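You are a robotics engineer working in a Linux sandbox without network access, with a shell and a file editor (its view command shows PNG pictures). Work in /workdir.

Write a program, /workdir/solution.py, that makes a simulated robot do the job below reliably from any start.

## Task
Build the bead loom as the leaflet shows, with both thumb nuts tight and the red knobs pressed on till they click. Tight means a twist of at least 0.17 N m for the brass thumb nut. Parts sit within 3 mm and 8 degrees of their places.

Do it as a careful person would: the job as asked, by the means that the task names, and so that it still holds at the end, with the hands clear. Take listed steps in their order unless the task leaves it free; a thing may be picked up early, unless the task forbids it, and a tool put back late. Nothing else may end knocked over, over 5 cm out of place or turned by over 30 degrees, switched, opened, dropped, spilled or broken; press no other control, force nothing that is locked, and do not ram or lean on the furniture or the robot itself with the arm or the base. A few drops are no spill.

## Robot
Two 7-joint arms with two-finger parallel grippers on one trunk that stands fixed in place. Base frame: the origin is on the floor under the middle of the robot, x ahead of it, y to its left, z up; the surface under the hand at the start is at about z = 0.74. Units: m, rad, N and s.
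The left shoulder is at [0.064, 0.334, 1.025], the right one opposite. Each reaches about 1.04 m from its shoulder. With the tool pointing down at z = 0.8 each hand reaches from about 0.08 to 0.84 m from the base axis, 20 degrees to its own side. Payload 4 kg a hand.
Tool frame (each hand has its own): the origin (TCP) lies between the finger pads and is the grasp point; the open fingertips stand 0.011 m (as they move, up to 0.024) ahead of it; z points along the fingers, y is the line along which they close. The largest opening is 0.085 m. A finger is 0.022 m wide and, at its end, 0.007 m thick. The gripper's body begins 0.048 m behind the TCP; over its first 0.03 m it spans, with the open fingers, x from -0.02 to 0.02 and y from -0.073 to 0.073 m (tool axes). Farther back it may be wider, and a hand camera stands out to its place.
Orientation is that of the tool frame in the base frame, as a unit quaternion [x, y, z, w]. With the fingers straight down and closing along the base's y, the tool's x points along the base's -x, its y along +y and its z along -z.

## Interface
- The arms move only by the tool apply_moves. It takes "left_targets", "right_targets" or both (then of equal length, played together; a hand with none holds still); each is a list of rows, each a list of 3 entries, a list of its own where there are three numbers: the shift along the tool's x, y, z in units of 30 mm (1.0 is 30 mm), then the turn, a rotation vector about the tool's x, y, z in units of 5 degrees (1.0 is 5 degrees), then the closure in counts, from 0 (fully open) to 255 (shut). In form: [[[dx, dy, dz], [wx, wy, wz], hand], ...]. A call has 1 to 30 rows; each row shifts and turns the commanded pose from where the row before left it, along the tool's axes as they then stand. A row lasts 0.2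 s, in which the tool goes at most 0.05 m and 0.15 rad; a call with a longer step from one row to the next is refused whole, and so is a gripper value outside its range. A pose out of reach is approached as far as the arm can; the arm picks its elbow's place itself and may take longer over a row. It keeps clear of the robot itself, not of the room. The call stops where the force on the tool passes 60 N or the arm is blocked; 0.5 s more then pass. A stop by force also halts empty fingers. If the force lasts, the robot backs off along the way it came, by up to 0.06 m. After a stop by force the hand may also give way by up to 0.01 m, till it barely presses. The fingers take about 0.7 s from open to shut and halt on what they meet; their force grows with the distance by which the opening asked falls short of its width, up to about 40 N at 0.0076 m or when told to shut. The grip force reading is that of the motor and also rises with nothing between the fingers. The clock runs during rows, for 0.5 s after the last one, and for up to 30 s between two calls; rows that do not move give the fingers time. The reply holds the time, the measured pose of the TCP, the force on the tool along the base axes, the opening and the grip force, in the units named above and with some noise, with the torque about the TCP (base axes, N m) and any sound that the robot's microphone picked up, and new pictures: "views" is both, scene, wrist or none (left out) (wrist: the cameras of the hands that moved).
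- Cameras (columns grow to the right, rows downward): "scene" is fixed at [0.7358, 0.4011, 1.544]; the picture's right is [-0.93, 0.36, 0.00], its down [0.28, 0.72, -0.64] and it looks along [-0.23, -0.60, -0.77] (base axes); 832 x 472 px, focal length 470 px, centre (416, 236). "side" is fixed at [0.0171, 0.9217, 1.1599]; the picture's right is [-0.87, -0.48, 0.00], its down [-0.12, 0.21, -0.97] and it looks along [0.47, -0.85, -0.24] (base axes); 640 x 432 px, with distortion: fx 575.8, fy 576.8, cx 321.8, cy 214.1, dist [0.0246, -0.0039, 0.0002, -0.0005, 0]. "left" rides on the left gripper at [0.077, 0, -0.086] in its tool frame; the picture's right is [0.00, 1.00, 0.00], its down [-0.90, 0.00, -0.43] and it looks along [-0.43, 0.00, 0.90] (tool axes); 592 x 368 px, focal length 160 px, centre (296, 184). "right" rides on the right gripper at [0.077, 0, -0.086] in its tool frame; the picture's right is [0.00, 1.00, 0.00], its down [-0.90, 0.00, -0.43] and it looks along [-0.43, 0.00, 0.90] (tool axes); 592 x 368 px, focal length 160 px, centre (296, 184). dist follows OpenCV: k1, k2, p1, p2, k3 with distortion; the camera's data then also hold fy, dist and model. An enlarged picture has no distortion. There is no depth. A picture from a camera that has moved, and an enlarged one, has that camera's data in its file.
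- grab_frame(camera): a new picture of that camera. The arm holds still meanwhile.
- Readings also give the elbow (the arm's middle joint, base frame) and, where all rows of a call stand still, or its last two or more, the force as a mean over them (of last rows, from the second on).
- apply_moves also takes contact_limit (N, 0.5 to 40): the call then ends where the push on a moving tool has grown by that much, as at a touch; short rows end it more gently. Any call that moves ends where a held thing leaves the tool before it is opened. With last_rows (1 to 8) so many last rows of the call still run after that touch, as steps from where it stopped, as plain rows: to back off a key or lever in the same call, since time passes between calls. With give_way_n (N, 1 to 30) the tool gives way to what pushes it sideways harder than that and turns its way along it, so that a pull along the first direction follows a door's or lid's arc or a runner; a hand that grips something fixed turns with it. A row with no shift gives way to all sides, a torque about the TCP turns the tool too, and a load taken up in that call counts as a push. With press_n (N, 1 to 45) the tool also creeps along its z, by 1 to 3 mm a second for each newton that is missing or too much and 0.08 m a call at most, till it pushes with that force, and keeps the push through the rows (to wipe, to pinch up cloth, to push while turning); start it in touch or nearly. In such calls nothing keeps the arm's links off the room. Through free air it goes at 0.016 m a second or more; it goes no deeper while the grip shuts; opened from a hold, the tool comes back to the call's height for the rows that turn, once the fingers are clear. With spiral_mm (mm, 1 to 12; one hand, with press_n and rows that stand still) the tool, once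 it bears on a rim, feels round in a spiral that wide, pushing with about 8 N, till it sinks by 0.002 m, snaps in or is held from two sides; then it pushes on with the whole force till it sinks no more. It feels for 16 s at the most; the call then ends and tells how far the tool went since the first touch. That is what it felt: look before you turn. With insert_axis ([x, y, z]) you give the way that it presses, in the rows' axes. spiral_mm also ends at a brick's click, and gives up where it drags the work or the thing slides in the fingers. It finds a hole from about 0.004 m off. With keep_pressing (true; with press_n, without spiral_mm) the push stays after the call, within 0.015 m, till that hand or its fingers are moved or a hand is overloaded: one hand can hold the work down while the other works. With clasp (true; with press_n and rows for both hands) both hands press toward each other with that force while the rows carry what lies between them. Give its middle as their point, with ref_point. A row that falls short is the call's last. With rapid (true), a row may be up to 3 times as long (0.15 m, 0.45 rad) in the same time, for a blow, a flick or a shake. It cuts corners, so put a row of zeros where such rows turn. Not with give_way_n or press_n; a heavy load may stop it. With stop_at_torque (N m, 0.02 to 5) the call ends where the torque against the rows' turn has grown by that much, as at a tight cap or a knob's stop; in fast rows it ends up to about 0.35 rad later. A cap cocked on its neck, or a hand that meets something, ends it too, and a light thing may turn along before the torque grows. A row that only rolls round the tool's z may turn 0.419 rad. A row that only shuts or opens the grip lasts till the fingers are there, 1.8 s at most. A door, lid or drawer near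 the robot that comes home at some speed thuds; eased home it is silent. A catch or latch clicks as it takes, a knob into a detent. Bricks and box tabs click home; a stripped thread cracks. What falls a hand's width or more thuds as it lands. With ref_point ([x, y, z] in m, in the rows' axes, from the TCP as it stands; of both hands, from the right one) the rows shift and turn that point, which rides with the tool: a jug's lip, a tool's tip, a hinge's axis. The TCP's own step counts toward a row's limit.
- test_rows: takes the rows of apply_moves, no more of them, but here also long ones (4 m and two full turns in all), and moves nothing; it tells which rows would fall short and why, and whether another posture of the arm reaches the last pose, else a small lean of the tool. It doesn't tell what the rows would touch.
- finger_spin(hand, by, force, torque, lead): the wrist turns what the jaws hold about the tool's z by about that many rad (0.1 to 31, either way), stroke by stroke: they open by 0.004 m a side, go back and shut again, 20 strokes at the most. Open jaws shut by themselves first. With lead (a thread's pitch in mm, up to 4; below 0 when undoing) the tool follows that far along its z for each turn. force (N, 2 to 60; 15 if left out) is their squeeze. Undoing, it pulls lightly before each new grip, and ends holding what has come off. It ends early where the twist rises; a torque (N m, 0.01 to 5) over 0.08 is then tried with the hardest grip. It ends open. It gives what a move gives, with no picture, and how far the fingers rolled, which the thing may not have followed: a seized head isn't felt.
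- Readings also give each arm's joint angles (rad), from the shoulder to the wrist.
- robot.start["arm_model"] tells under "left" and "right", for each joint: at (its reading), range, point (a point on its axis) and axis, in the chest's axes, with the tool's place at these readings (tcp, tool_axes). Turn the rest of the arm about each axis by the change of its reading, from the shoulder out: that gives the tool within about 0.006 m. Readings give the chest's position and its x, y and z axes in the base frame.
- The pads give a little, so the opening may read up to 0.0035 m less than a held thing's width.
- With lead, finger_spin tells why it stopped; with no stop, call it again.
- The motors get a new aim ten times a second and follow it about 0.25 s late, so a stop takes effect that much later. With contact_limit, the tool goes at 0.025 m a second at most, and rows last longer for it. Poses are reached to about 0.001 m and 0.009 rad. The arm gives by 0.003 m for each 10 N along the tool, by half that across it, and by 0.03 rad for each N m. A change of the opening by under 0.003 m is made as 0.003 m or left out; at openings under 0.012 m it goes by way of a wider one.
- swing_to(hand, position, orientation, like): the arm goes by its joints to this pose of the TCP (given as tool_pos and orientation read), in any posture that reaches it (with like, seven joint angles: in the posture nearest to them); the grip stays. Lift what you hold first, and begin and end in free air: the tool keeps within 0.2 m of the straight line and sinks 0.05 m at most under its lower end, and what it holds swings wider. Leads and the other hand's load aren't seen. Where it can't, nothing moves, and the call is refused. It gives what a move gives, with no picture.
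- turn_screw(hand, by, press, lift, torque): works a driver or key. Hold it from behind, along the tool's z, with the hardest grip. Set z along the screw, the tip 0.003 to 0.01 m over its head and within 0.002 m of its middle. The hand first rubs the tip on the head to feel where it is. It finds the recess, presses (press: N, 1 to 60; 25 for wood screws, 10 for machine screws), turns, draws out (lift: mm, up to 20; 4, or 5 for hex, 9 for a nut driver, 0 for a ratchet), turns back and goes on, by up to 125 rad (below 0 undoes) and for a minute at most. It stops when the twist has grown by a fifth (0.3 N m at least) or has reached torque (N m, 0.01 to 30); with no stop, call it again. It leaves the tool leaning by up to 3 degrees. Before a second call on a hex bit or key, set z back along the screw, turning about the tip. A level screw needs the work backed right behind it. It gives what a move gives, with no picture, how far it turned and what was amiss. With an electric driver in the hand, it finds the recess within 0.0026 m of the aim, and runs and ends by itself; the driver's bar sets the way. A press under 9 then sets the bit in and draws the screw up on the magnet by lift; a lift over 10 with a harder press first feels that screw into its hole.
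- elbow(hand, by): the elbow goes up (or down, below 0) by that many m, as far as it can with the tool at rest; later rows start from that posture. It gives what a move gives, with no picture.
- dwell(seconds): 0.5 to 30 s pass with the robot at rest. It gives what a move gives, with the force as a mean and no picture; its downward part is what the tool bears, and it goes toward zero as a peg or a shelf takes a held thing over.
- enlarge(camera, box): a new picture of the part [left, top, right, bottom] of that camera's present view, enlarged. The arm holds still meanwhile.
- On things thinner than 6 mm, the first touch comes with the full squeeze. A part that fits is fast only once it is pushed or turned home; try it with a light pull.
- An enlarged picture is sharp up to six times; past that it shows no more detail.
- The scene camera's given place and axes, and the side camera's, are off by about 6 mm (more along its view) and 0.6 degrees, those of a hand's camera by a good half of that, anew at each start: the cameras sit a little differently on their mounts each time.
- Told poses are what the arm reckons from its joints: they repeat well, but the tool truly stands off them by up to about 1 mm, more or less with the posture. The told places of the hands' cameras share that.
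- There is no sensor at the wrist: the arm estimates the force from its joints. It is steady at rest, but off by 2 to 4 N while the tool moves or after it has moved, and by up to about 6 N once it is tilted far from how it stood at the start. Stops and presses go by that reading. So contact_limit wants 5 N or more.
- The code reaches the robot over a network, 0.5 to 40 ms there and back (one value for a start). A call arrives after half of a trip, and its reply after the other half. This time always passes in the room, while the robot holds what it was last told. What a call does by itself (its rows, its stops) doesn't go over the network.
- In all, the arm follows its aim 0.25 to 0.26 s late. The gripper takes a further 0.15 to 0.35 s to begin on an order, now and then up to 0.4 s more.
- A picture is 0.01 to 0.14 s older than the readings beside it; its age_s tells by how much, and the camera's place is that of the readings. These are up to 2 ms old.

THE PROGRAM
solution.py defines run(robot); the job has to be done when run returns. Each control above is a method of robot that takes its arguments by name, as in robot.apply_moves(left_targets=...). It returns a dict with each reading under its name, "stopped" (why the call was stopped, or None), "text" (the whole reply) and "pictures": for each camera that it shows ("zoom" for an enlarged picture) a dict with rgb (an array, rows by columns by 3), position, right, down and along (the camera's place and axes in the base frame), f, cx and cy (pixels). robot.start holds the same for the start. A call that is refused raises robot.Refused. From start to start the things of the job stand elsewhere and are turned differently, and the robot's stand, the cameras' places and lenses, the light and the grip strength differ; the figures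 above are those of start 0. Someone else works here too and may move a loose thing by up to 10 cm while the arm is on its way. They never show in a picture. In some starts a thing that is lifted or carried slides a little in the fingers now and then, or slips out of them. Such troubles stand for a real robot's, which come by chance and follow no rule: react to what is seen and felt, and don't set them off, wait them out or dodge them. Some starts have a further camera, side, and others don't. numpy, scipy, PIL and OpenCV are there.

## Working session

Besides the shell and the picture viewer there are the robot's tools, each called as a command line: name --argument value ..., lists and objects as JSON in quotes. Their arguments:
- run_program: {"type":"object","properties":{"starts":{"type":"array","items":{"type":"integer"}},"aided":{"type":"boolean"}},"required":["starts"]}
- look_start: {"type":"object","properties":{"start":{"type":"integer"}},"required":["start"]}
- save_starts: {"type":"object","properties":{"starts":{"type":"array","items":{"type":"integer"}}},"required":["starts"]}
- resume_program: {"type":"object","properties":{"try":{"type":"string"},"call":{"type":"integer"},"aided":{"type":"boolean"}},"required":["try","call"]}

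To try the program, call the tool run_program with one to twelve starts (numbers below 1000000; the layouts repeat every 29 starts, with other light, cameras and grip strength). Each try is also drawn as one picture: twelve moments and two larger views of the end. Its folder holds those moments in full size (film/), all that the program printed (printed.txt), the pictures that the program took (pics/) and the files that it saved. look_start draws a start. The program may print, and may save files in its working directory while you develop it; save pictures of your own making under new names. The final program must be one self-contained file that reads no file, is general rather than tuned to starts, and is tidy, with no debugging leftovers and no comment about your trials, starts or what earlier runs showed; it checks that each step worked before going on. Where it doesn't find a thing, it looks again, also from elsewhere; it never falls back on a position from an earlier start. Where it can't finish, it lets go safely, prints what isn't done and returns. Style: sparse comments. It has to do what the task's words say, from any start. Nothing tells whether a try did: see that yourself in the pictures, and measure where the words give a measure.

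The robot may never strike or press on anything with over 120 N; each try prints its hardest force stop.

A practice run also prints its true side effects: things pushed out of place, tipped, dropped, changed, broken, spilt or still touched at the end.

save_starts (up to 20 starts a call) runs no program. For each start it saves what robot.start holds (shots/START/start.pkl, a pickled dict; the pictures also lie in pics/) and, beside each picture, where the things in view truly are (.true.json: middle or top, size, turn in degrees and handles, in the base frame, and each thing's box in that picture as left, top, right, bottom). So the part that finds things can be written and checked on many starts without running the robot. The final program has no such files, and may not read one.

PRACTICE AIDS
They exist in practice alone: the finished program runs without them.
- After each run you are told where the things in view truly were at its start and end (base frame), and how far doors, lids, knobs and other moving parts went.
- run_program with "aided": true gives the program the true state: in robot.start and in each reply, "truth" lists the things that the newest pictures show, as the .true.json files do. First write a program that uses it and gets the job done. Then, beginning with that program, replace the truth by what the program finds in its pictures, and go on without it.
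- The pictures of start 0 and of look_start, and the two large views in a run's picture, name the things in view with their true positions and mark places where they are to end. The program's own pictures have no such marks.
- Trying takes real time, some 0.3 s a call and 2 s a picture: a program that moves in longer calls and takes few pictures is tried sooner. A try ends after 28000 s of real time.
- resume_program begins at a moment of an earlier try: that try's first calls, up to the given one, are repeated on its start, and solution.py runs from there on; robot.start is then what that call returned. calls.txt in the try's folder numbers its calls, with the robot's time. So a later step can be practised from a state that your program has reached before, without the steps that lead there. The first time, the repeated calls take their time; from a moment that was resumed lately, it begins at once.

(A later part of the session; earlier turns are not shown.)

run_program --starts '[166,167,168,169,170,171,172,173,174,175]' --aided true

```text
start 166: the program ran to its end; ended at 2065 s after 1158 calls; force stops 0; side effects: none; picture: runs/063_start166/film.png
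truly, at the start (base frame, m): bolted loom side middle [0.446, -0.177, 0.801], turned 149.0 degrees; plain loom side middle [0.661, -0.109, 0.746], turned 81.0 degrees; oak spacer tube middle [0.608, 0.071, 0.8], turned -98.0 degrees; spring comb middle [0.55, 0.079, 0.8], turned -98.0 degrees; warp roller middle [0.493, 0.087, 0.812], turned -98.0 degrees; black ratchet disc middle [0.862, 0.149, 0.744], turned -128.0 degrees; oak spacer tube middle [0.69, -0.342, 0.8], turned -85.0 degrees; spring comb middle [0.633, -0.347, 0.8], turned -85.0 degrees; warp roller middle [0.575, -0.352, 0.812], turned -85.0 degrees; black ratchet disc middle [0.801, -0.427, 0.744], turned 138.0 degrees; brass thumb nut middle [0.706, 0.081, 0.745], turned -31.0 degrees; red roller knob middle [0.507, -0.011, 0.75], turned -52.0 degrees; brass thumb nut middle [0.57, -0.42, 0.745], turned -62.0 degrees; red roller knob middle [0.485, -0.334, 0.75], turned 162.0 degrees; gold barrel bead middle [0.554, -0.536, 0.749], turned -110.0 degrees; silver ribbed spacer middle [0.554, -0.58, 0.748], turned -73.0 degrees
truly, at the end (base frame, m): bolted loom side middle [0.445, -0.181, 0.801], turned 145.0 degrees; plain loom side middle [0.445, -0.181, 0.838], turned 145.0 degrees; oak spacer tube middle [0.421, -0.149, 0.792], turned -94.0 degrees; spring comb middle [0.376, -0.15, 0.792], turned -99.0 degrees; warp roller middle [0.537, -0.239, 0.804], turned -135.0 degrees; black ratchet disc middle [0.358, -0.115, 0.848], turned -120.0 degrees; oak spacer tube middle [0.482, -0.192, 0.792], turned -89.0 degrees; spring comb middle [0.497, -0.235, 0.792], turned -133.0 degrees; warp roller middle [0.358, -0.115, 0.804], turned -56.0 degrees; black ratchet disc middle [0.537, -0.24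, 0.848], turned -146.0 degrees; brass thumb nut middle [0.42, -0.15, 0.849], turned -73.0 degrees; red roller knob middle [0.537, -0.239, 0.864], turned -51.0 degrees; brass thumb nut middle [0.483, -0.193, 0.849], turned -65.0 degrees; red roller knob middle [0.358, -0.115, 0.864], turned 160.0 degrees; white pot lid middle [0.397, 0.445, 0.745], turned -90.0 degrees; teal cord reel middle [0.487, 0.42, 0.757], turned -90.0 degrees
The loom is built. The nuts took 0.28 and 0.31 N m, and both knobs clicked.
real 3382 s; ['112:settle:the spacer slipped out of the fingers', '220:line_up:the roller slipped out of the fingers', '309:line_up:the roller slipped out of the fingers', '1096:line_up:the knob slipped out of the fingers']

start 167: the program ran to its end; ended at 2190 s after 1275 calls; force stops 0; side effects: none; picture: runs/063_start167/film.png
truly, at the start (base frame, m): bolted loom side middle [0.476, -0.138, 0.801], turned -76.0 degrees; plain loom side middle [0.72, -0.172, 0.746], turned 97.0 degrees; oak spacer tube middle [0.722, 0.01, 0.8], turned -90.0 degrees; spring comb middle [0.664, 0.011, 0.8], turned -90.0 degrees; warp roller middle [0.606, 0.011, 0.812], turned -90.0 degrees; black ratchet disc middle [0.494, 0.118, 0.744], turned 10.0 degrees; oak spacer tube middle [0.59, -0.388, 0.8], turned -106.0 degrees; spring comb middle [0.534, -0.373, 0.8], turned -106.0 degrees; warp roller middle [0.478, -0.357, 0.812], turned -106.0 degrees; black ratchet disc middle [0.661, -0.401, 0.744], turned 92.0 degrees; brass thumb nut middle [0.607, 0.142, 0.745], turned 132.0 degrees; red roller knob middle [0.671, 0.101, 0.75], turned -170.0 degrees; brass thumb nut middle [0.627, -0.149, 0.745], turned 94.0 degrees; red roller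 knob middle [0.817, -0.412, 0.75], turned -36.0 degrees; teal cord reel middle [0.487, 0.42, 0.757], turned -90.0 degrees; white pot lid middle [0.397, 0.445, 0.745], turned -90.0 degrees
truly, at the end (base frame, m): bolted loom side middle [0.473, -0.134, 0.801], turned -77.0 degrees; plain loom side middle [0.473, -0.135, 0.838], turned -76.0 degrees; oak spacer tube middle [0.47, -0.174, 0.792], turned -103.0 degrees; spring comb middle [0.504, -0.203, 0.792], turned -17.0 degrees; warp roller middle [0.494, -0.241, 0.804], turned -119.0 degrees; black ratchet disc middle [0.442, -0.029, 0.848], turned -3.0 degrees; oak spacer tube middle [0.452, -0.1, 0.792], turned -110.0 degrees; spring comb middle [0.469, -0.059, 0.792], turned -80.0 degrees; warp roller middle [0.443, -0.029, 0.804], turned -113.0 degrees; black ratchet disc middle [0.494, -0.241, 0.848], turned 97.0 degrees; brass thumb nut middle [0.47, -0.174, 0.849], turned 109.0 degrees; red roller knob middle [0.443, -0.029, 0.864], turned -168.0 degrees; brass thumb nut middle [0.452, -0.1, 0.849], turned 68.0 degrees; red roller knob middle [0.494, -0.241, 0.864], turned 41.0 degrees; white pot lid middle [0.397, 0.445, 0.745], turned -90.0 degrees; teal cord reel middle [0.487, 0.42, 0.757], turned -90.0 degrees
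The loom is built. The nuts took 0.45 and 0.44 N m, and both knobs clicked.
real 3444 s; ['234:line_up:the roller slipped out of the fingers', '265:measure_loom:the bolted side is not where it was', '321:review:a comb has left its hole', '407:review:a comb has left its hole', '420:set_down:the comb slipped out of the fingers', '480:pick:the comb slipped out of the fingers', '578:pick:the thumb nut slipped out of the fingers', '841:pick:the thumb nut slipped out of the fingers', '870:pick:the thumb nut slipped out of the fingers', '1113:line_up:the ratchet disc slipped out of the fingers']

start 168: the program ran to its end; ended at 1828 s after 1064 calls; force stops 0; side effects: none; picture: runs/063_start168/film.png
truly, at the start (base frame, m): bolted loom side middle [0.449, -0.215, 0.801], turned -74.0 degrees; plain loom side middle [0.726, -0.202, 0.746], turned -88.0 degrees; oak spacer tube middle [0.708, 0.042, 0.8], turned -112.0 degrees; spring comb middle [0.654, 0.063, 0.8], turned -112.0 degrees; warp roller middle [0.601, 0.085, 0.812], turned -112.0 degrees; black ratchet disc middle [0.406, 0.05, 0.744], turned 25.0 degrees; oak spacer tube middle [0.673, -0.406, 0.8], turned -104.0 degrees; spring comb middle [0.616, -0.393, 0.8], turned -104.0 degrees; warp roller middle [0.56, -0.379, 0.812], turned -104.0 degrees; black ratchet disc middle [0.607, -0.298, 0.744], turned -56.0 degrees; brass thumb nut middle [0.559, -0.084, 0.745], turned -50.0 degrees; red roller knob middle [0.478, 0.031, 0.75], turned 179.0 degrees; brass thumb nut middle [0.655, -0.168, 0.745], turned -55.0 degrees; red roller knob middle [0.673, -0.473, 0.75], turned -56.0 degrees; oak parts rack middle [0.616, -0.393, 0.758], turned -104.0 degrees; gold barrel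 bead middle [0.554, -0.536, 0.749], turned -110.0 degrees
truly, at the end (base frame, m): bolted loom side middle [0.437, -0.212, 0.801], turned -80.0 degrees; plain loom side middle [0.437, -0.211, 0.838], turned -80.0 degrees; oak spacer tube middle [0.432, -0.251, 0.792], turned -115.0 degrees; spring comb middle [0.438, -0.137, 0.792], turned 145.0 degrees; warp roller middle [0.452, -0.32, 0.804], turned -93.0 degrees; black ratchet disc middle [0.452, -0.32, 0.848], turned 26.0 degrees; oak spacer tube middle [0.418, -0.176, 0.792], turned -116.0 degrees; spring comb middle [0.464, -0.282, 0.792], turned 110.0 degrees; warp roller middle [0.412, -0.106, 0.804], turned -140.0 degrees; black ratchet disc middle [0.413, -0.106, 0.848], turned -39.0 degrees; brass thumb nut middle [0.432, -0.252, 0.849], turned -72.0 degrees; red roller knob middle [0.412, -0.106, 0.864], turned 158.0 degrees; brass thumb nut middle [0.419, -0.177, 0.849], turned -82.0 degrees; red roller knob middle [0.452, -0.32, 0.864], turned -54.0 degrees; white pot lid middle [0.397, 0.445, 0.745], turned -90.0 degrees; teal cord reel middle [0.487, 0.42, 0.757], turned -90.0 degrees
The loom is built. The nuts took 0.25 and 0.26 N m, and both knobs clicked.
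real 3032 s; ['141:line_up:the comb slipped out of the fingers', '170:line_up:the comb slipped out of the fingers', '187:fetch:the comb cannot be picked up', '248:line_up:the comb slipped out of the fingers', '480:pick:the thumb nut slipped out of the fingers', '969:pick:the knob slipped out of the fingers']

start 169: the program ran to its end; ended at 1393 s after 912 calls; force stops 0; side effects: none; picture: runs/063_start169/film.png
truly, at the start (base frame, m): bolted loom side middle [0.39, -0.428, 0.801], turned 100.0 degrees; plain loom side middle [0.682, -0.18, 0.746], turned 95.0 degrees; oak spacer tube middle [0.727, 0.032, 0.8], turned -92.0 degrees; spring comb middle [0.669, 0.034, 0.8], turned -92.0 degrees; warp roller middle [0.611, 0.035, 0.812], turned -92.0 degrees; black ratchet disc middle [0.536, 0.067, 0.744], turned -158.0 degrees; oak spacer tube middle [0.711, -0.404, 0.8], turned -79.0 degrees; spring comb middle [0.654, -0.414, 0.8], turned -79.0 degrees; warp roller middle [0.597, -0.425, 0.812], turned -79.0 degrees; black ratchet disc middle [0.584, -0.249, 0.744], turned -138.0 degrees; brass thumb nut middle [0.442, -0.176, 0.745], turned -30.0 degrees; red roller knob middle [0.581, 0.158, 0.75], turned -21.0 degrees; brass thumb nut middle [0.531, -0.168, 0.745], turned -155.0 degrees; red roller knob middle [0.442, -0.233, 0.75], turned -139.0 degrees; oak parts rack middle [0.669, 0.034, 0.758], turned -92.0 degrees; gold barrel bead middle [0.554, -0.536, 0.749], turned -110.0 degrees
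truly, at the end (base frame, m): bolted loom side middle [0.384, -0.428, 0.801], turned 96.0 degrees; plain loom side middle [0.384, -0.428, 0.838], turned 96.0 degrees; oak spacer tube middle [0.392, -0.389, 0.792], turned -94.0 degrees; spring comb middle [0.362, -0.356, 0.792], turned 3.0 degrees; warp roller middle [0.377, -0.319, 0.804], turned -68.0 degrees; black ratchet disc middle [0.377, -0.319, 0.848], turned -165.0 degrees; oak spacer tube middle [0.4, -0.464, 0.792], turned -83.0 degrees; spring comb middle [0.378, -0.503, 0.792], turned -36.0 degrees; warp roller middle [0.401, -0.536, 0.804], turned -104.0 degrees; black ratchet disc middle [0.401, -0.536, 0.848], turned 176.0 degrees; brass thumb nut middle [0.392, -0.389, 0.849], turned -81.0 degrees; red roller knob middle [0.377, -0.319, 0.864], turned -23.0 degrees; brass thumb nut middle [0.4, -0.464, 0.849], turned -175.0 degrees; red roller knob middle [0.401, -0.536, 0.864], turned -143.0 degrees; white pot lid middle [0.397, 0.445, 0.745], turned -90.0 degrees; teal cord reel middle [0.487, 0.42, 0.757], turned -90.0 degrees
The loom is built. The nuts took 0.33 and 0.33 N m, and both knobs clicked.
real 2200 s; ['168:pick:the comb slipped out of the fingers', '332:line_up:the thumb nut slipped out of the fingers', '360:pick:the thumb nut slipped out of the fingers']

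start 170: the program ran to its end; ended at 1719 s after 1051 calls; force stops 0; side effects: none; picture: runs/063_start170/film.png
truly, at the start (base frame, m): bolted loom side middle [0.482, -0.257, 0.801], turned -16.0 degrees; plain loom side middle [0.701, -0.325, 0.746], turned -97.0 degrees; oak spacer tube middle [0.717, -0.066, 0.8], turned -111.0 degrees; spring comb middle [0.663, -0.045, 0.8], turned -111.0 degrees; warp roller middle [0.609, -0.025, 0.812], turned -111.0 degrees; black ratchet disc middle [0.597, 0.051, 0.744], turned 82.0 degrees; oak spacer tube middle [0.603, -0.515, 0.8], turned -80.0 degrees; spring comb middle [0.546, -0.525, 0.8], turned -80.0 degrees; warp roller middle [0.489, -0.535, 0.812], turned -80.0 degrees; black ratchet disc middle [0.612, -0.36, 0.744], turned -18.0 degrees; brass thumb nut middle [0.529, -0.02, 0.745], turned 57.0 degrees; red roller knob middle [0.518, -0.135, 0.75], turned 65.0 degrees; brass thumb nut middle [0.717, -0.538, 0.745], turned -163.0 degrees; red roller knob middle [0.561, -0.422, 0.75], turned 3.0 degrees; oak parts rack middle [0.663, -0.045, 0.758], turned -111.0 degrees; oak parts rack middle [0.546, -0.525, 0.758], turned -80.0 degrees
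truly, at the end (base frame, m): bolted loom side middle [0.484, -0.254, 0.801], turned -18.0 degrees; plain loom side middle [0.484, -0.254, 0.838], turned -18.0 degrees; oak spacer tube middle [0.516, -0.278, 0.792], turned -113.0 degrees; spring comb middle [0.419, -0.218, 0.792], turned -152.0 degrees; warp roller middle [0.379, -0.225, 0.804], turned -123.0 degrees; black ratchet disc middle [0.379, -0.225, 0.848], turned 81.0 degrees; oak spacer tube middle [0.445, -0.253, 0.792], turned -83.0 degrees; spring comb middle [0.559, -0.265, 0.792], turned 144.0 degrees; warp roller middle [0.587, -0.293, 0.804], turned -89.0 degrees; black ratchet disc middle [0.587, -0.293, 0.848], turned -32.0 degrees; brass thumb nut middle [0.445, -0.254, 0.849], turned 20.0 degrees; red roller knob middle [0.587, -0.293, 0.864], turned 65.0 degrees; brass thumb nut middle [0.517, -0.278, 0.849], turned 168.0 degrees; red roller knob middle [0.379, -0.225, 0.864], turned 3.0 degrees; oak parts rack middle [0.546, -0.525, 0.758], turned -80.0 degrees; gold barrel bead middle [0.554, -0.636, 0.749], turned -110.0 degrees
The loom is built. The nuts took 0.30 and 0.30 N m, and both knobs clicked.
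real 2989 s; ['129:line_up:the comb slipped out of the fingers', '161:line_up:the comb slipped out of the fingers', '348:pick:the plain side slipped out of the fingers', '617:inspect:the thumb nut is not where it was', '647:line_up:the thumb nut slipped out of the fingers']

start 171: the program ran to its end; ended at 817 s after 419 calls; force stops 0; side effects: none; picture: runs/063_start171/film.png
truly, at the start (base frame, m): bolted loom side middle [0.628, -0.176, 0.801], turned -89.0 degrees; plain loom side middle [0.718, -0.172, 0.746], turned -86.0 degrees; oak spacer tube middle [0.73, 0.028, 0.8], turned -102.0 degrees; spring comb middle [0.673, 0.04, 0.8], turned -102.0 degrees; warp roller middle [0.616, 0.051, 0.812], turned -102.0 degrees; black ratchet disc middle [0.532, -0.016, 0.744], turned -117.0 degrees; oak spacer tube middle [0.718, -0.357, 0.8], turned -81.0 degrees; spring comb middle [0.661, -0.365, 0.8], turned -81.0 degrees; warp roller middle [0.603, -0.374, 0.812], turned -81.0 degrees; black ratchet disc middle [0.434, -0.4, 0.744], turned -91.0 degrees; brass thumb nut middle [0.468, 0.021, 0.745], turned -12.0 degrees; red roller knob middle [0.463, 0.164, 0.75], turned 68.0 degrees; brass thumb nut middle [0.489, -0.211, 0.745], turned 13.0 degrees; red roller knob middle [0.479, -0.158, 0.75], turned 79.0 degrees; gold barrel bead middle [0.604, -0.536, 0.749], turned -110.0 degrees; silver ribbed spacer middle [0.604, -0.58, 0.748], turned -73.0 degrees
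truly, at the end (base frame, m): bolted loom side middle [0.628, -0.173, 0.801], turned -88.0 degrees; plain loom side middle [0.718, -0.172, 0.746], turned -86.0 degrees; oak spacer tube middle [0.617, -0.211, 0.792], turned -104.0 degrees; spring comb middle [0.645, -0.247, 0.792], turned -133.0 degrees; warp roller middle [0.616, 0.051, 0.812], turned -102.0 degrees; black ratchet disc middle [0.532, -0.016, 0.744], turned -117.0 degrees; oak spacer tube middle [0.615, -0.137, 0.792], turned -68.0 degrees; spring comb middle [0.64, -0.099, 0.792], turned -42.0 degrees; warp roller middle [0.625, -0.11, 0.764], turned -154.0 degrees; black ratchet disc middle [0.434, -0.4, 0.744], turned -91.0 degrees; brass thumb nut middle [0.468, 0.021, 0.745], turned -12.0 degrees; red roller knob middle [0.463, 0.164, 0.75], turned 68.0 degrees; brass thumb nut middle [0.489, -0.211, 0.745], turned 13.0 degrees; red roller knob middle [0.479, -0.158, 0.75], turned 79.0 degrees; white pot lid middle [0.447, 0.445, 0.745], turned -90.0 degrees; teal cord reel middle [0.537, 0.42, 0.757], turned -90.0 degrees
Stopped: abort. Not done: roller, roller, plain side, thumb nut, thumb nut, ratchet disc, ratchet disc, knob, knob
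real 1623 s; ['78:settle:the spacer slipped out of the fingers', '206:line_up:the roller slipped out of the fingers', '276:find:the roller was not found', '346:find:the roller was not found', '416:find:the roller was not found']

start 172: the program ran to its end; ended at 1737 s after 1055 calls; force stops 0; side effects: none; picture: runs/063_start172/film.png
truly, at the start (base frame, m): bolted loom side middle [0.431, -0.107, 0.801], turned -11.0 degrees; plain loom side middle [0.694, -0.184, 0.746], turned 78.0 degrees; oak spacer tube middle [0.736, 0.014, 0.8], turned -89.0 degrees; spring comb middle [0.678, 0.013, 0.8], turned -89.0 degrees; warp roller middle [0.62, 0.012, 0.812], turned -89.0 degrees; black ratchet disc middle [0.407, 0.065, 0.744], turned 84.0 degrees; oak spacer tube middle [0.701, -0.406, 0.8], turned -103.0 degrees; spring comb middle [0.644, -0.393, 0.8], turned -103.0 degrees; warp roller middle [0.588, -0.38, 0.812], turned -103.0 degrees; black ratchet disc middle [0.8, -0.512, 0.744], turned -63.0 degrees; brass thumb nut middle [0.692, 0.16, 0.745], turned -97.0 degrees; red roller knob middle [0.514, 0.074, 0.75], turned -22.0 degrees; brass thumb nut middle [0.593, -0.282, 0.745], turned -40.0 degrees; red roller knob middle [0.436, -0.456, 0.75], turned 125.0 degrees; oak parts rack middle [0.644, -0.393, 0.758], turned -103.0 degrees; gold barrel bead middle [0.554, -0.536, 0.749], turned -110.0 degrees
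truly, at the end (base frame, m): bolted loom side middle [0.436, -0.103, 0.801], turned -16.0 degrees; plain loom side middle [0.436, -0.103, 0.838], turned -16.0 degrees; oak spacer tube middle [0.469, -0.125, 0.792], turned 110.0 degrees; spring comb middle [0.51, -0.11, 0.792], turned -91.0 degrees; warp roller middle [0.329, -0.078, 0.804], turned -82.0 degrees; black ratchet disc middle [0.33, -0.078, 0.848], turned 9.0 degrees; oak spacer tube middle [0.396, -0.104, 0.792], turned -131.0 degrees; spring comb middle [0.368, -0.069, 0.792], turned -124.0 degrees; warp roller middle [0.539, -0.138, 0.804], turned -155.0 degrees; black ratchet disc middle [0.54, -0.138, 0.848], turned -34.0 degrees; brass thumb nut middle [0.469, -0.125, 0.849], turned -119.0 degrees; red roller knob middle [0.539, -0.138, 0.864], turned -23.0 degrees; brass thumb nut middle [0.396, -0.104, 0.849], turned -64.0 degrees; red roller knob middle [0.329, -0.078, 0.864], turned 130.0 degrees; white pot lid middle [0.397, 0.445, 0.745], turned -90.0 degrees; teal cord reel middle [0.487, 0.42, 0.757], turned -90.0 degrees
The loom is built. The nuts took 0.30 and 0.31 N m, and both knobs clicked.
real 3033 s; ['68:line_up:the spacer slipped out of the fingers', '140:line_up:the spacer slipped out of the fingers', '193:pick:the arm fell short of a pose', '305:line_up:the roller slipped out of the fingers', '403:line_up:the plain side slipped out of the fingers', '913:line_up:the ratchet disc slipped out of the fingers']

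start 173: the program ran to its end; ended at 1768 s after 1089 calls; force stops 0; side effects: none; picture: runs/063_start173/film.png
truly, at the start (base frame, m): bolted loom side middle [0.59, -0.138, 0.801], turned 106.0 degrees; plain loom side middle [0.773, -0.11, 0.746], turned 95.0 degrees; oak spacer tube middle [0.731, 0.084, 0.8], turned -92.0 degrees; spring comb middle [0.673, 0.087, 0.8], turned -92.0 degrees; warp roller middle [0.615, 0.089, 0.812], turned -92.0 degrees; black ratchet disc middle [0.717, 0.185, 0.744], turned 20.0 degrees; oak spacer tube middle [0.668, -0.369, 0.8], turned -104.0 degrees; spring comb middle [0.612, -0.354, 0.8], turned -104.0 degrees; warp roller middle [0.556, -0.34, 0.812], turned -104.0 degrees; black ratchet disc middle [0.737, -0.296, 0.744], turned 89.0 degrees; brass thumb nut middle [0.574, 0.191, 0.745], turned 176.0 degrees; red roller knob middle [0.81, 0.079, 0.75], turned -26.0 degrees; brass thumb nut middle [0.736, -0.368, 0.745], turned -168.0 degrees; red roller knob middle [0.857, -0.433, 0.75], turned -46.0 degrees; oak parts rack middle [0.612, -0.354, 0.758], turned -104.0 degrees; gold barrel bead middle [0.654, -0.486, 0.749], turned -110.0 degrees
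truly, at the end (base frame, m): bolted loom side middle [0.58, -0.138, 0.801], turned 102.0 degrees; plain loom side middle [0.58, -0.138, 0.838], turned 103.0 degrees; oak spacer tube middle [0.583, -0.098, 0.792], turned -97.0 degrees; spring comb middle [0.55, -0.069, 0.792], turned -143.0 degrees; warp roller middle [0.561, -0.03, 0.804], turned -56.0 degrees; black ratchet disc middle [0.561, -0.03, 0.848], turned 10.0 degrees; oak spacer tube middle [0.6, -0.172, 0.792], turned -129.0 degrees; spring comb middle [0.582, -0.214, 0.792], turned -58.0 degrees; warp roller middle [0.609, -0.244, 0.804], turned -137.0 degrees; black ratchet disc middle [0.609, -0.244, 0.848], turned 87.0 degrees; brass thumb nut middle [0.583, -0.099, 0.849], turned 153.0 degrees; red roller knob middle [0.561, -0.03, 0.864], turned 66.0 degrees; brass thumb nut middle [0.6, -0.173, 0.849], turned 163.0 degrees; red roller knob middle [0.609, -0.244, 0.864], turned -2.0 degrees; white pot lid middle [0.497, 0.495, 0.745], turned -90.0 degrees; white pot lid middle [0.497, 0.415, 0.745], turned -90.0 degrees
The loom is built. The nuts took 0.40 and 0.34 N m, and both knobs clicked.
real 2847 s; ['68:line_up:the spacer slipped out of the fingers', '549:inspect:the thumb nut is not where it was', '899:line_up:the knob slipped out of the fingers']

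start 174: the program ran to its end; ended at 1722 s after 1072 calls; force stops 0; side effects: none; picture: runs/063_start174/film.png
truly, at the start (base frame, m): bolted loom side middle [0.448, -0.181, 0.801], turned -22.0 degrees; plain loom side middle [0.693, -0.151, 0.746], turned -87.0 degrees; oak spacer tube middle [0.607, -0.013, 0.8], turned -80.0 degrees; spring comb middle [0.55, -0.023, 0.8], turned -80.0 degrees; warp roller middle [0.493, -0.033, 0.812], turned -80.0 degrees; black ratchet disc middle [0.685, 0.111, 0.744], turned -73.0 degrees; oak spacer tube middle [0.632, -0.416, 0.8], turned -94.0 degrees; spring comb middle [0.574, -0.412, 0.8], turned -94.0 degrees; warp roller middle [0.516, -0.408, 0.812], turned -94.0 degrees; black ratchet disc middle [0.615, -0.209, 0.744], turned -19.0 degrees; brass thumb nut middle [0.368, 0.098, 0.745], turned 139.0 degrees; red roller knob middle [0.809, 0.093, 0.75], turned 109.0 degrees; brass thumb nut middle [0.615, -0.34, 0.745], turned 101.0 degrees; red roller knob middle [0.509, -0.332, 0.75], turned -153.0 degrees; oak parts rack middle [0.55, -0.023, 0.758], turned -80.0 degrees; oak parts rack middle [0.574, -0.412, 0.758], turned -94.0 degrees
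truly, at the end (base frame, m): bolted loom side middle [0.442, -0.181, 0.801], turned -27.0 degrees; plain loom side middle [0.441, -0.181, 0.838], turned -27.0 degrees; oak spacer tube middle [0.403, -0.174, 0.792], turned -87.0 degrees; spring comb middle [0.514, -0.202, 0.792], turned -88.0 degrees; warp roller middle [0.343, -0.135, 0.804], turned -93.0 degrees; black ratchet disc middle [0.537, -0.235, 0.848], turned 123.0 degrees; oak spacer tube middle [0.47, -0.209, 0.792], turned -95.0 degrees; spring comb middle [0.383, -0.134, 0.792], turned -120.0 degrees; warp roller middle [0.537, -0.235, 0.804], turned -64.0 degrees; black ratchet disc middle [0.342, -0.135, 0.848], turned -3.0 degrees; brass thumb nut middle [0.403, -0.174, 0.849], turned 115.0 degrees; red roller knob middle [0.537, -0.235, 0.864], turned -37.0 degrees; brass thumb nut middle [0.47, -0.209, 0.849], turned 78.0 degrees; red roller knob middle [0.343, -0.135, 0.864], turned -149.0 degrees; white pot lid middle [0.397, 0.445, 0.745], turned -90.0 degrees; teal cord reel middle [0.487, 0.42, 0.757], turned -90.0 degrees
The loom is built. The nuts took 0.33 and 0.43 N m, and both knobs clicked.
real 2874 s; ['213:line_up:the roller slipped out of the fingers', '818:line_up:the ratchet disc slipped out of the fingers', '982:set_down:the knob slipped out of the fingers']

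start 175: the program ran to its end; ended at 1668 s after 736 calls; force stops 0; side effects: none; picture: runs/063_start175/film.png
truly, at the start (base frame, m): bolted loom side middle [0.572, -0.172, 0.801], turned -96.0 degrees; plain loom side middle [0.668, -0.18, 0.746], turned -91.0 degrees; oak spacer tube middle [0.622, 0.048, 0.8], turned -74.0 degrees; spring comb middle [0.566, 0.032, 0.8], turned -74.0 degrees; warp roller middle [0.51, 0.016, 0.812], turned -74.0 degrees; black ratchet disc middle [0.395, 0.094, 0.744], turned -131.0 degrees; oak spacer tube middle [0.677, -0.39, 0.8], turned -92.0 degrees; spring comb middle [0.619, -0.388, 0.8], turned -92.0 degrees; warp roller middle [0.561, -0.386, 0.812], turned -92.0 degrees; black ratchet disc middle [0.377, -0.263, 0.744], turned 119.0 degrees; brass thumb nut middle [0.669, 0.15, 0.745], turned -174.0 degrees; red roller knob middle [0.744, 0.098, 0.75], turned 146.0 degrees; brass thumb nut middle [0.762, -0.42, 0.745], turned 132.0 degrees; red roller knob middle [0.455, -0.225, 0.75], turned 46.0 degrees; gold barrel bead middle [0.554, -0.536, 0.749], turned -110.0 degrees; oak parts rack middle [0.566, 0.032, 0.758], turned -74.0 degrees
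truly, at the end (base frame, m): bolted loom side middle [0.571, -0.168, 0.801], turned -94.0 degrees; plain loom side middle [0.502, -0.172, 0.746], turned -88.0 degrees; oak spacer tube middle [0.556, -0.205, 0.792], turned -92.0 degrees; spring comb middle [0.58, -0.242, 0.792], turned -139.0 degrees; warp roller middle [0.56, -0.276, 0.804], turned -77.0 degrees; black ratchet disc middle [0.395, 0.094, 0.744], turned -131.0 degrees; oak spacer tube middle [0.561, -0.129, 0.792], turned -83.0 degrees; spring comb middle [0.59, -0.094, 0.792], turned -2.0 degrees; warp roller middle [0.573, -0.058, 0.804], turned -137.0 degrees; black ratchet disc middle [0.377, -0.263, 0.744], turned 119.0 degrees; brass thumb nut middle [0.669, 0.15, 0.745], turned -174.0 degrees; red roller knob middle [0.744, 0.098, 0.75], turned 146.0 degrees; brass thumb nut middle [0.762, -0.42, 0.745], turned 132.0 degrees; red roller knob middle [0.455, -0.225, 0.75], turned 46.0 degrees; white pot lid middle [0.397, 0.445, 0.745], turned -90.0 degrees; teal cord reel middle [0.487, 0.42, 0.757], turned -90.0 degrees
Stopped: the plain side cannot be picked up. Not done: plain side, thumb nut, thumb nut, ratchet disc, ratchet disc, knob, knob
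real 3055 s; ['79:settle:the spacer slipped out of the fingers', '270:line_up:the plain side slipped out of the fingers', '307:review:a comb has left its hole', '410:line_up:the comb slipped out of the fingers', '496:find:the comb was not found', '607:fetch:the plain side cannot be picked up', '628:fetch:the plain side cannot be picked up', '649:fetch:the plain side cannot be picked up', '670:fetch:the plain side cannot be picked up', '691:fetch:the plain side cannot be picked up', '712:fetch:the plain side cannot be picked up', '733:fetch:the plain side cannot be picked up']
```

```bash
cd /workdir && cat mk.sh && ls && wc -l src/* && ls runs 2>/dev/null | tail -5
```

```text
#!/bin/bash
cd /workdir
cat src/[a-y]_*.py > solution.py
if [ "$1" != final ]; then cat dev/harness.py $1 >> solution.py; fi
python3 -m py_compile solution.py
__pycache__
dev
mk.sh
pics
runs
shots
solution.py
src
src_v1
src_v10
src_v2
src_v3
src_v4
src_v5
src_v6
src_v7
src_v8
src_v9
start0
tmp
   104 src/a_head.py
    66 src/b_shot.py
   211 src/c_survey.py
   222 src/d_fit.py
   239 src/e_arm.py
   165 src/f_parts.py
   401 src/g_bench.py
   336 src/h_hands.py
   353 src/i_build.py
  2097 total
063_start171
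063_start172
063_start173
063_start174
063_start175
```

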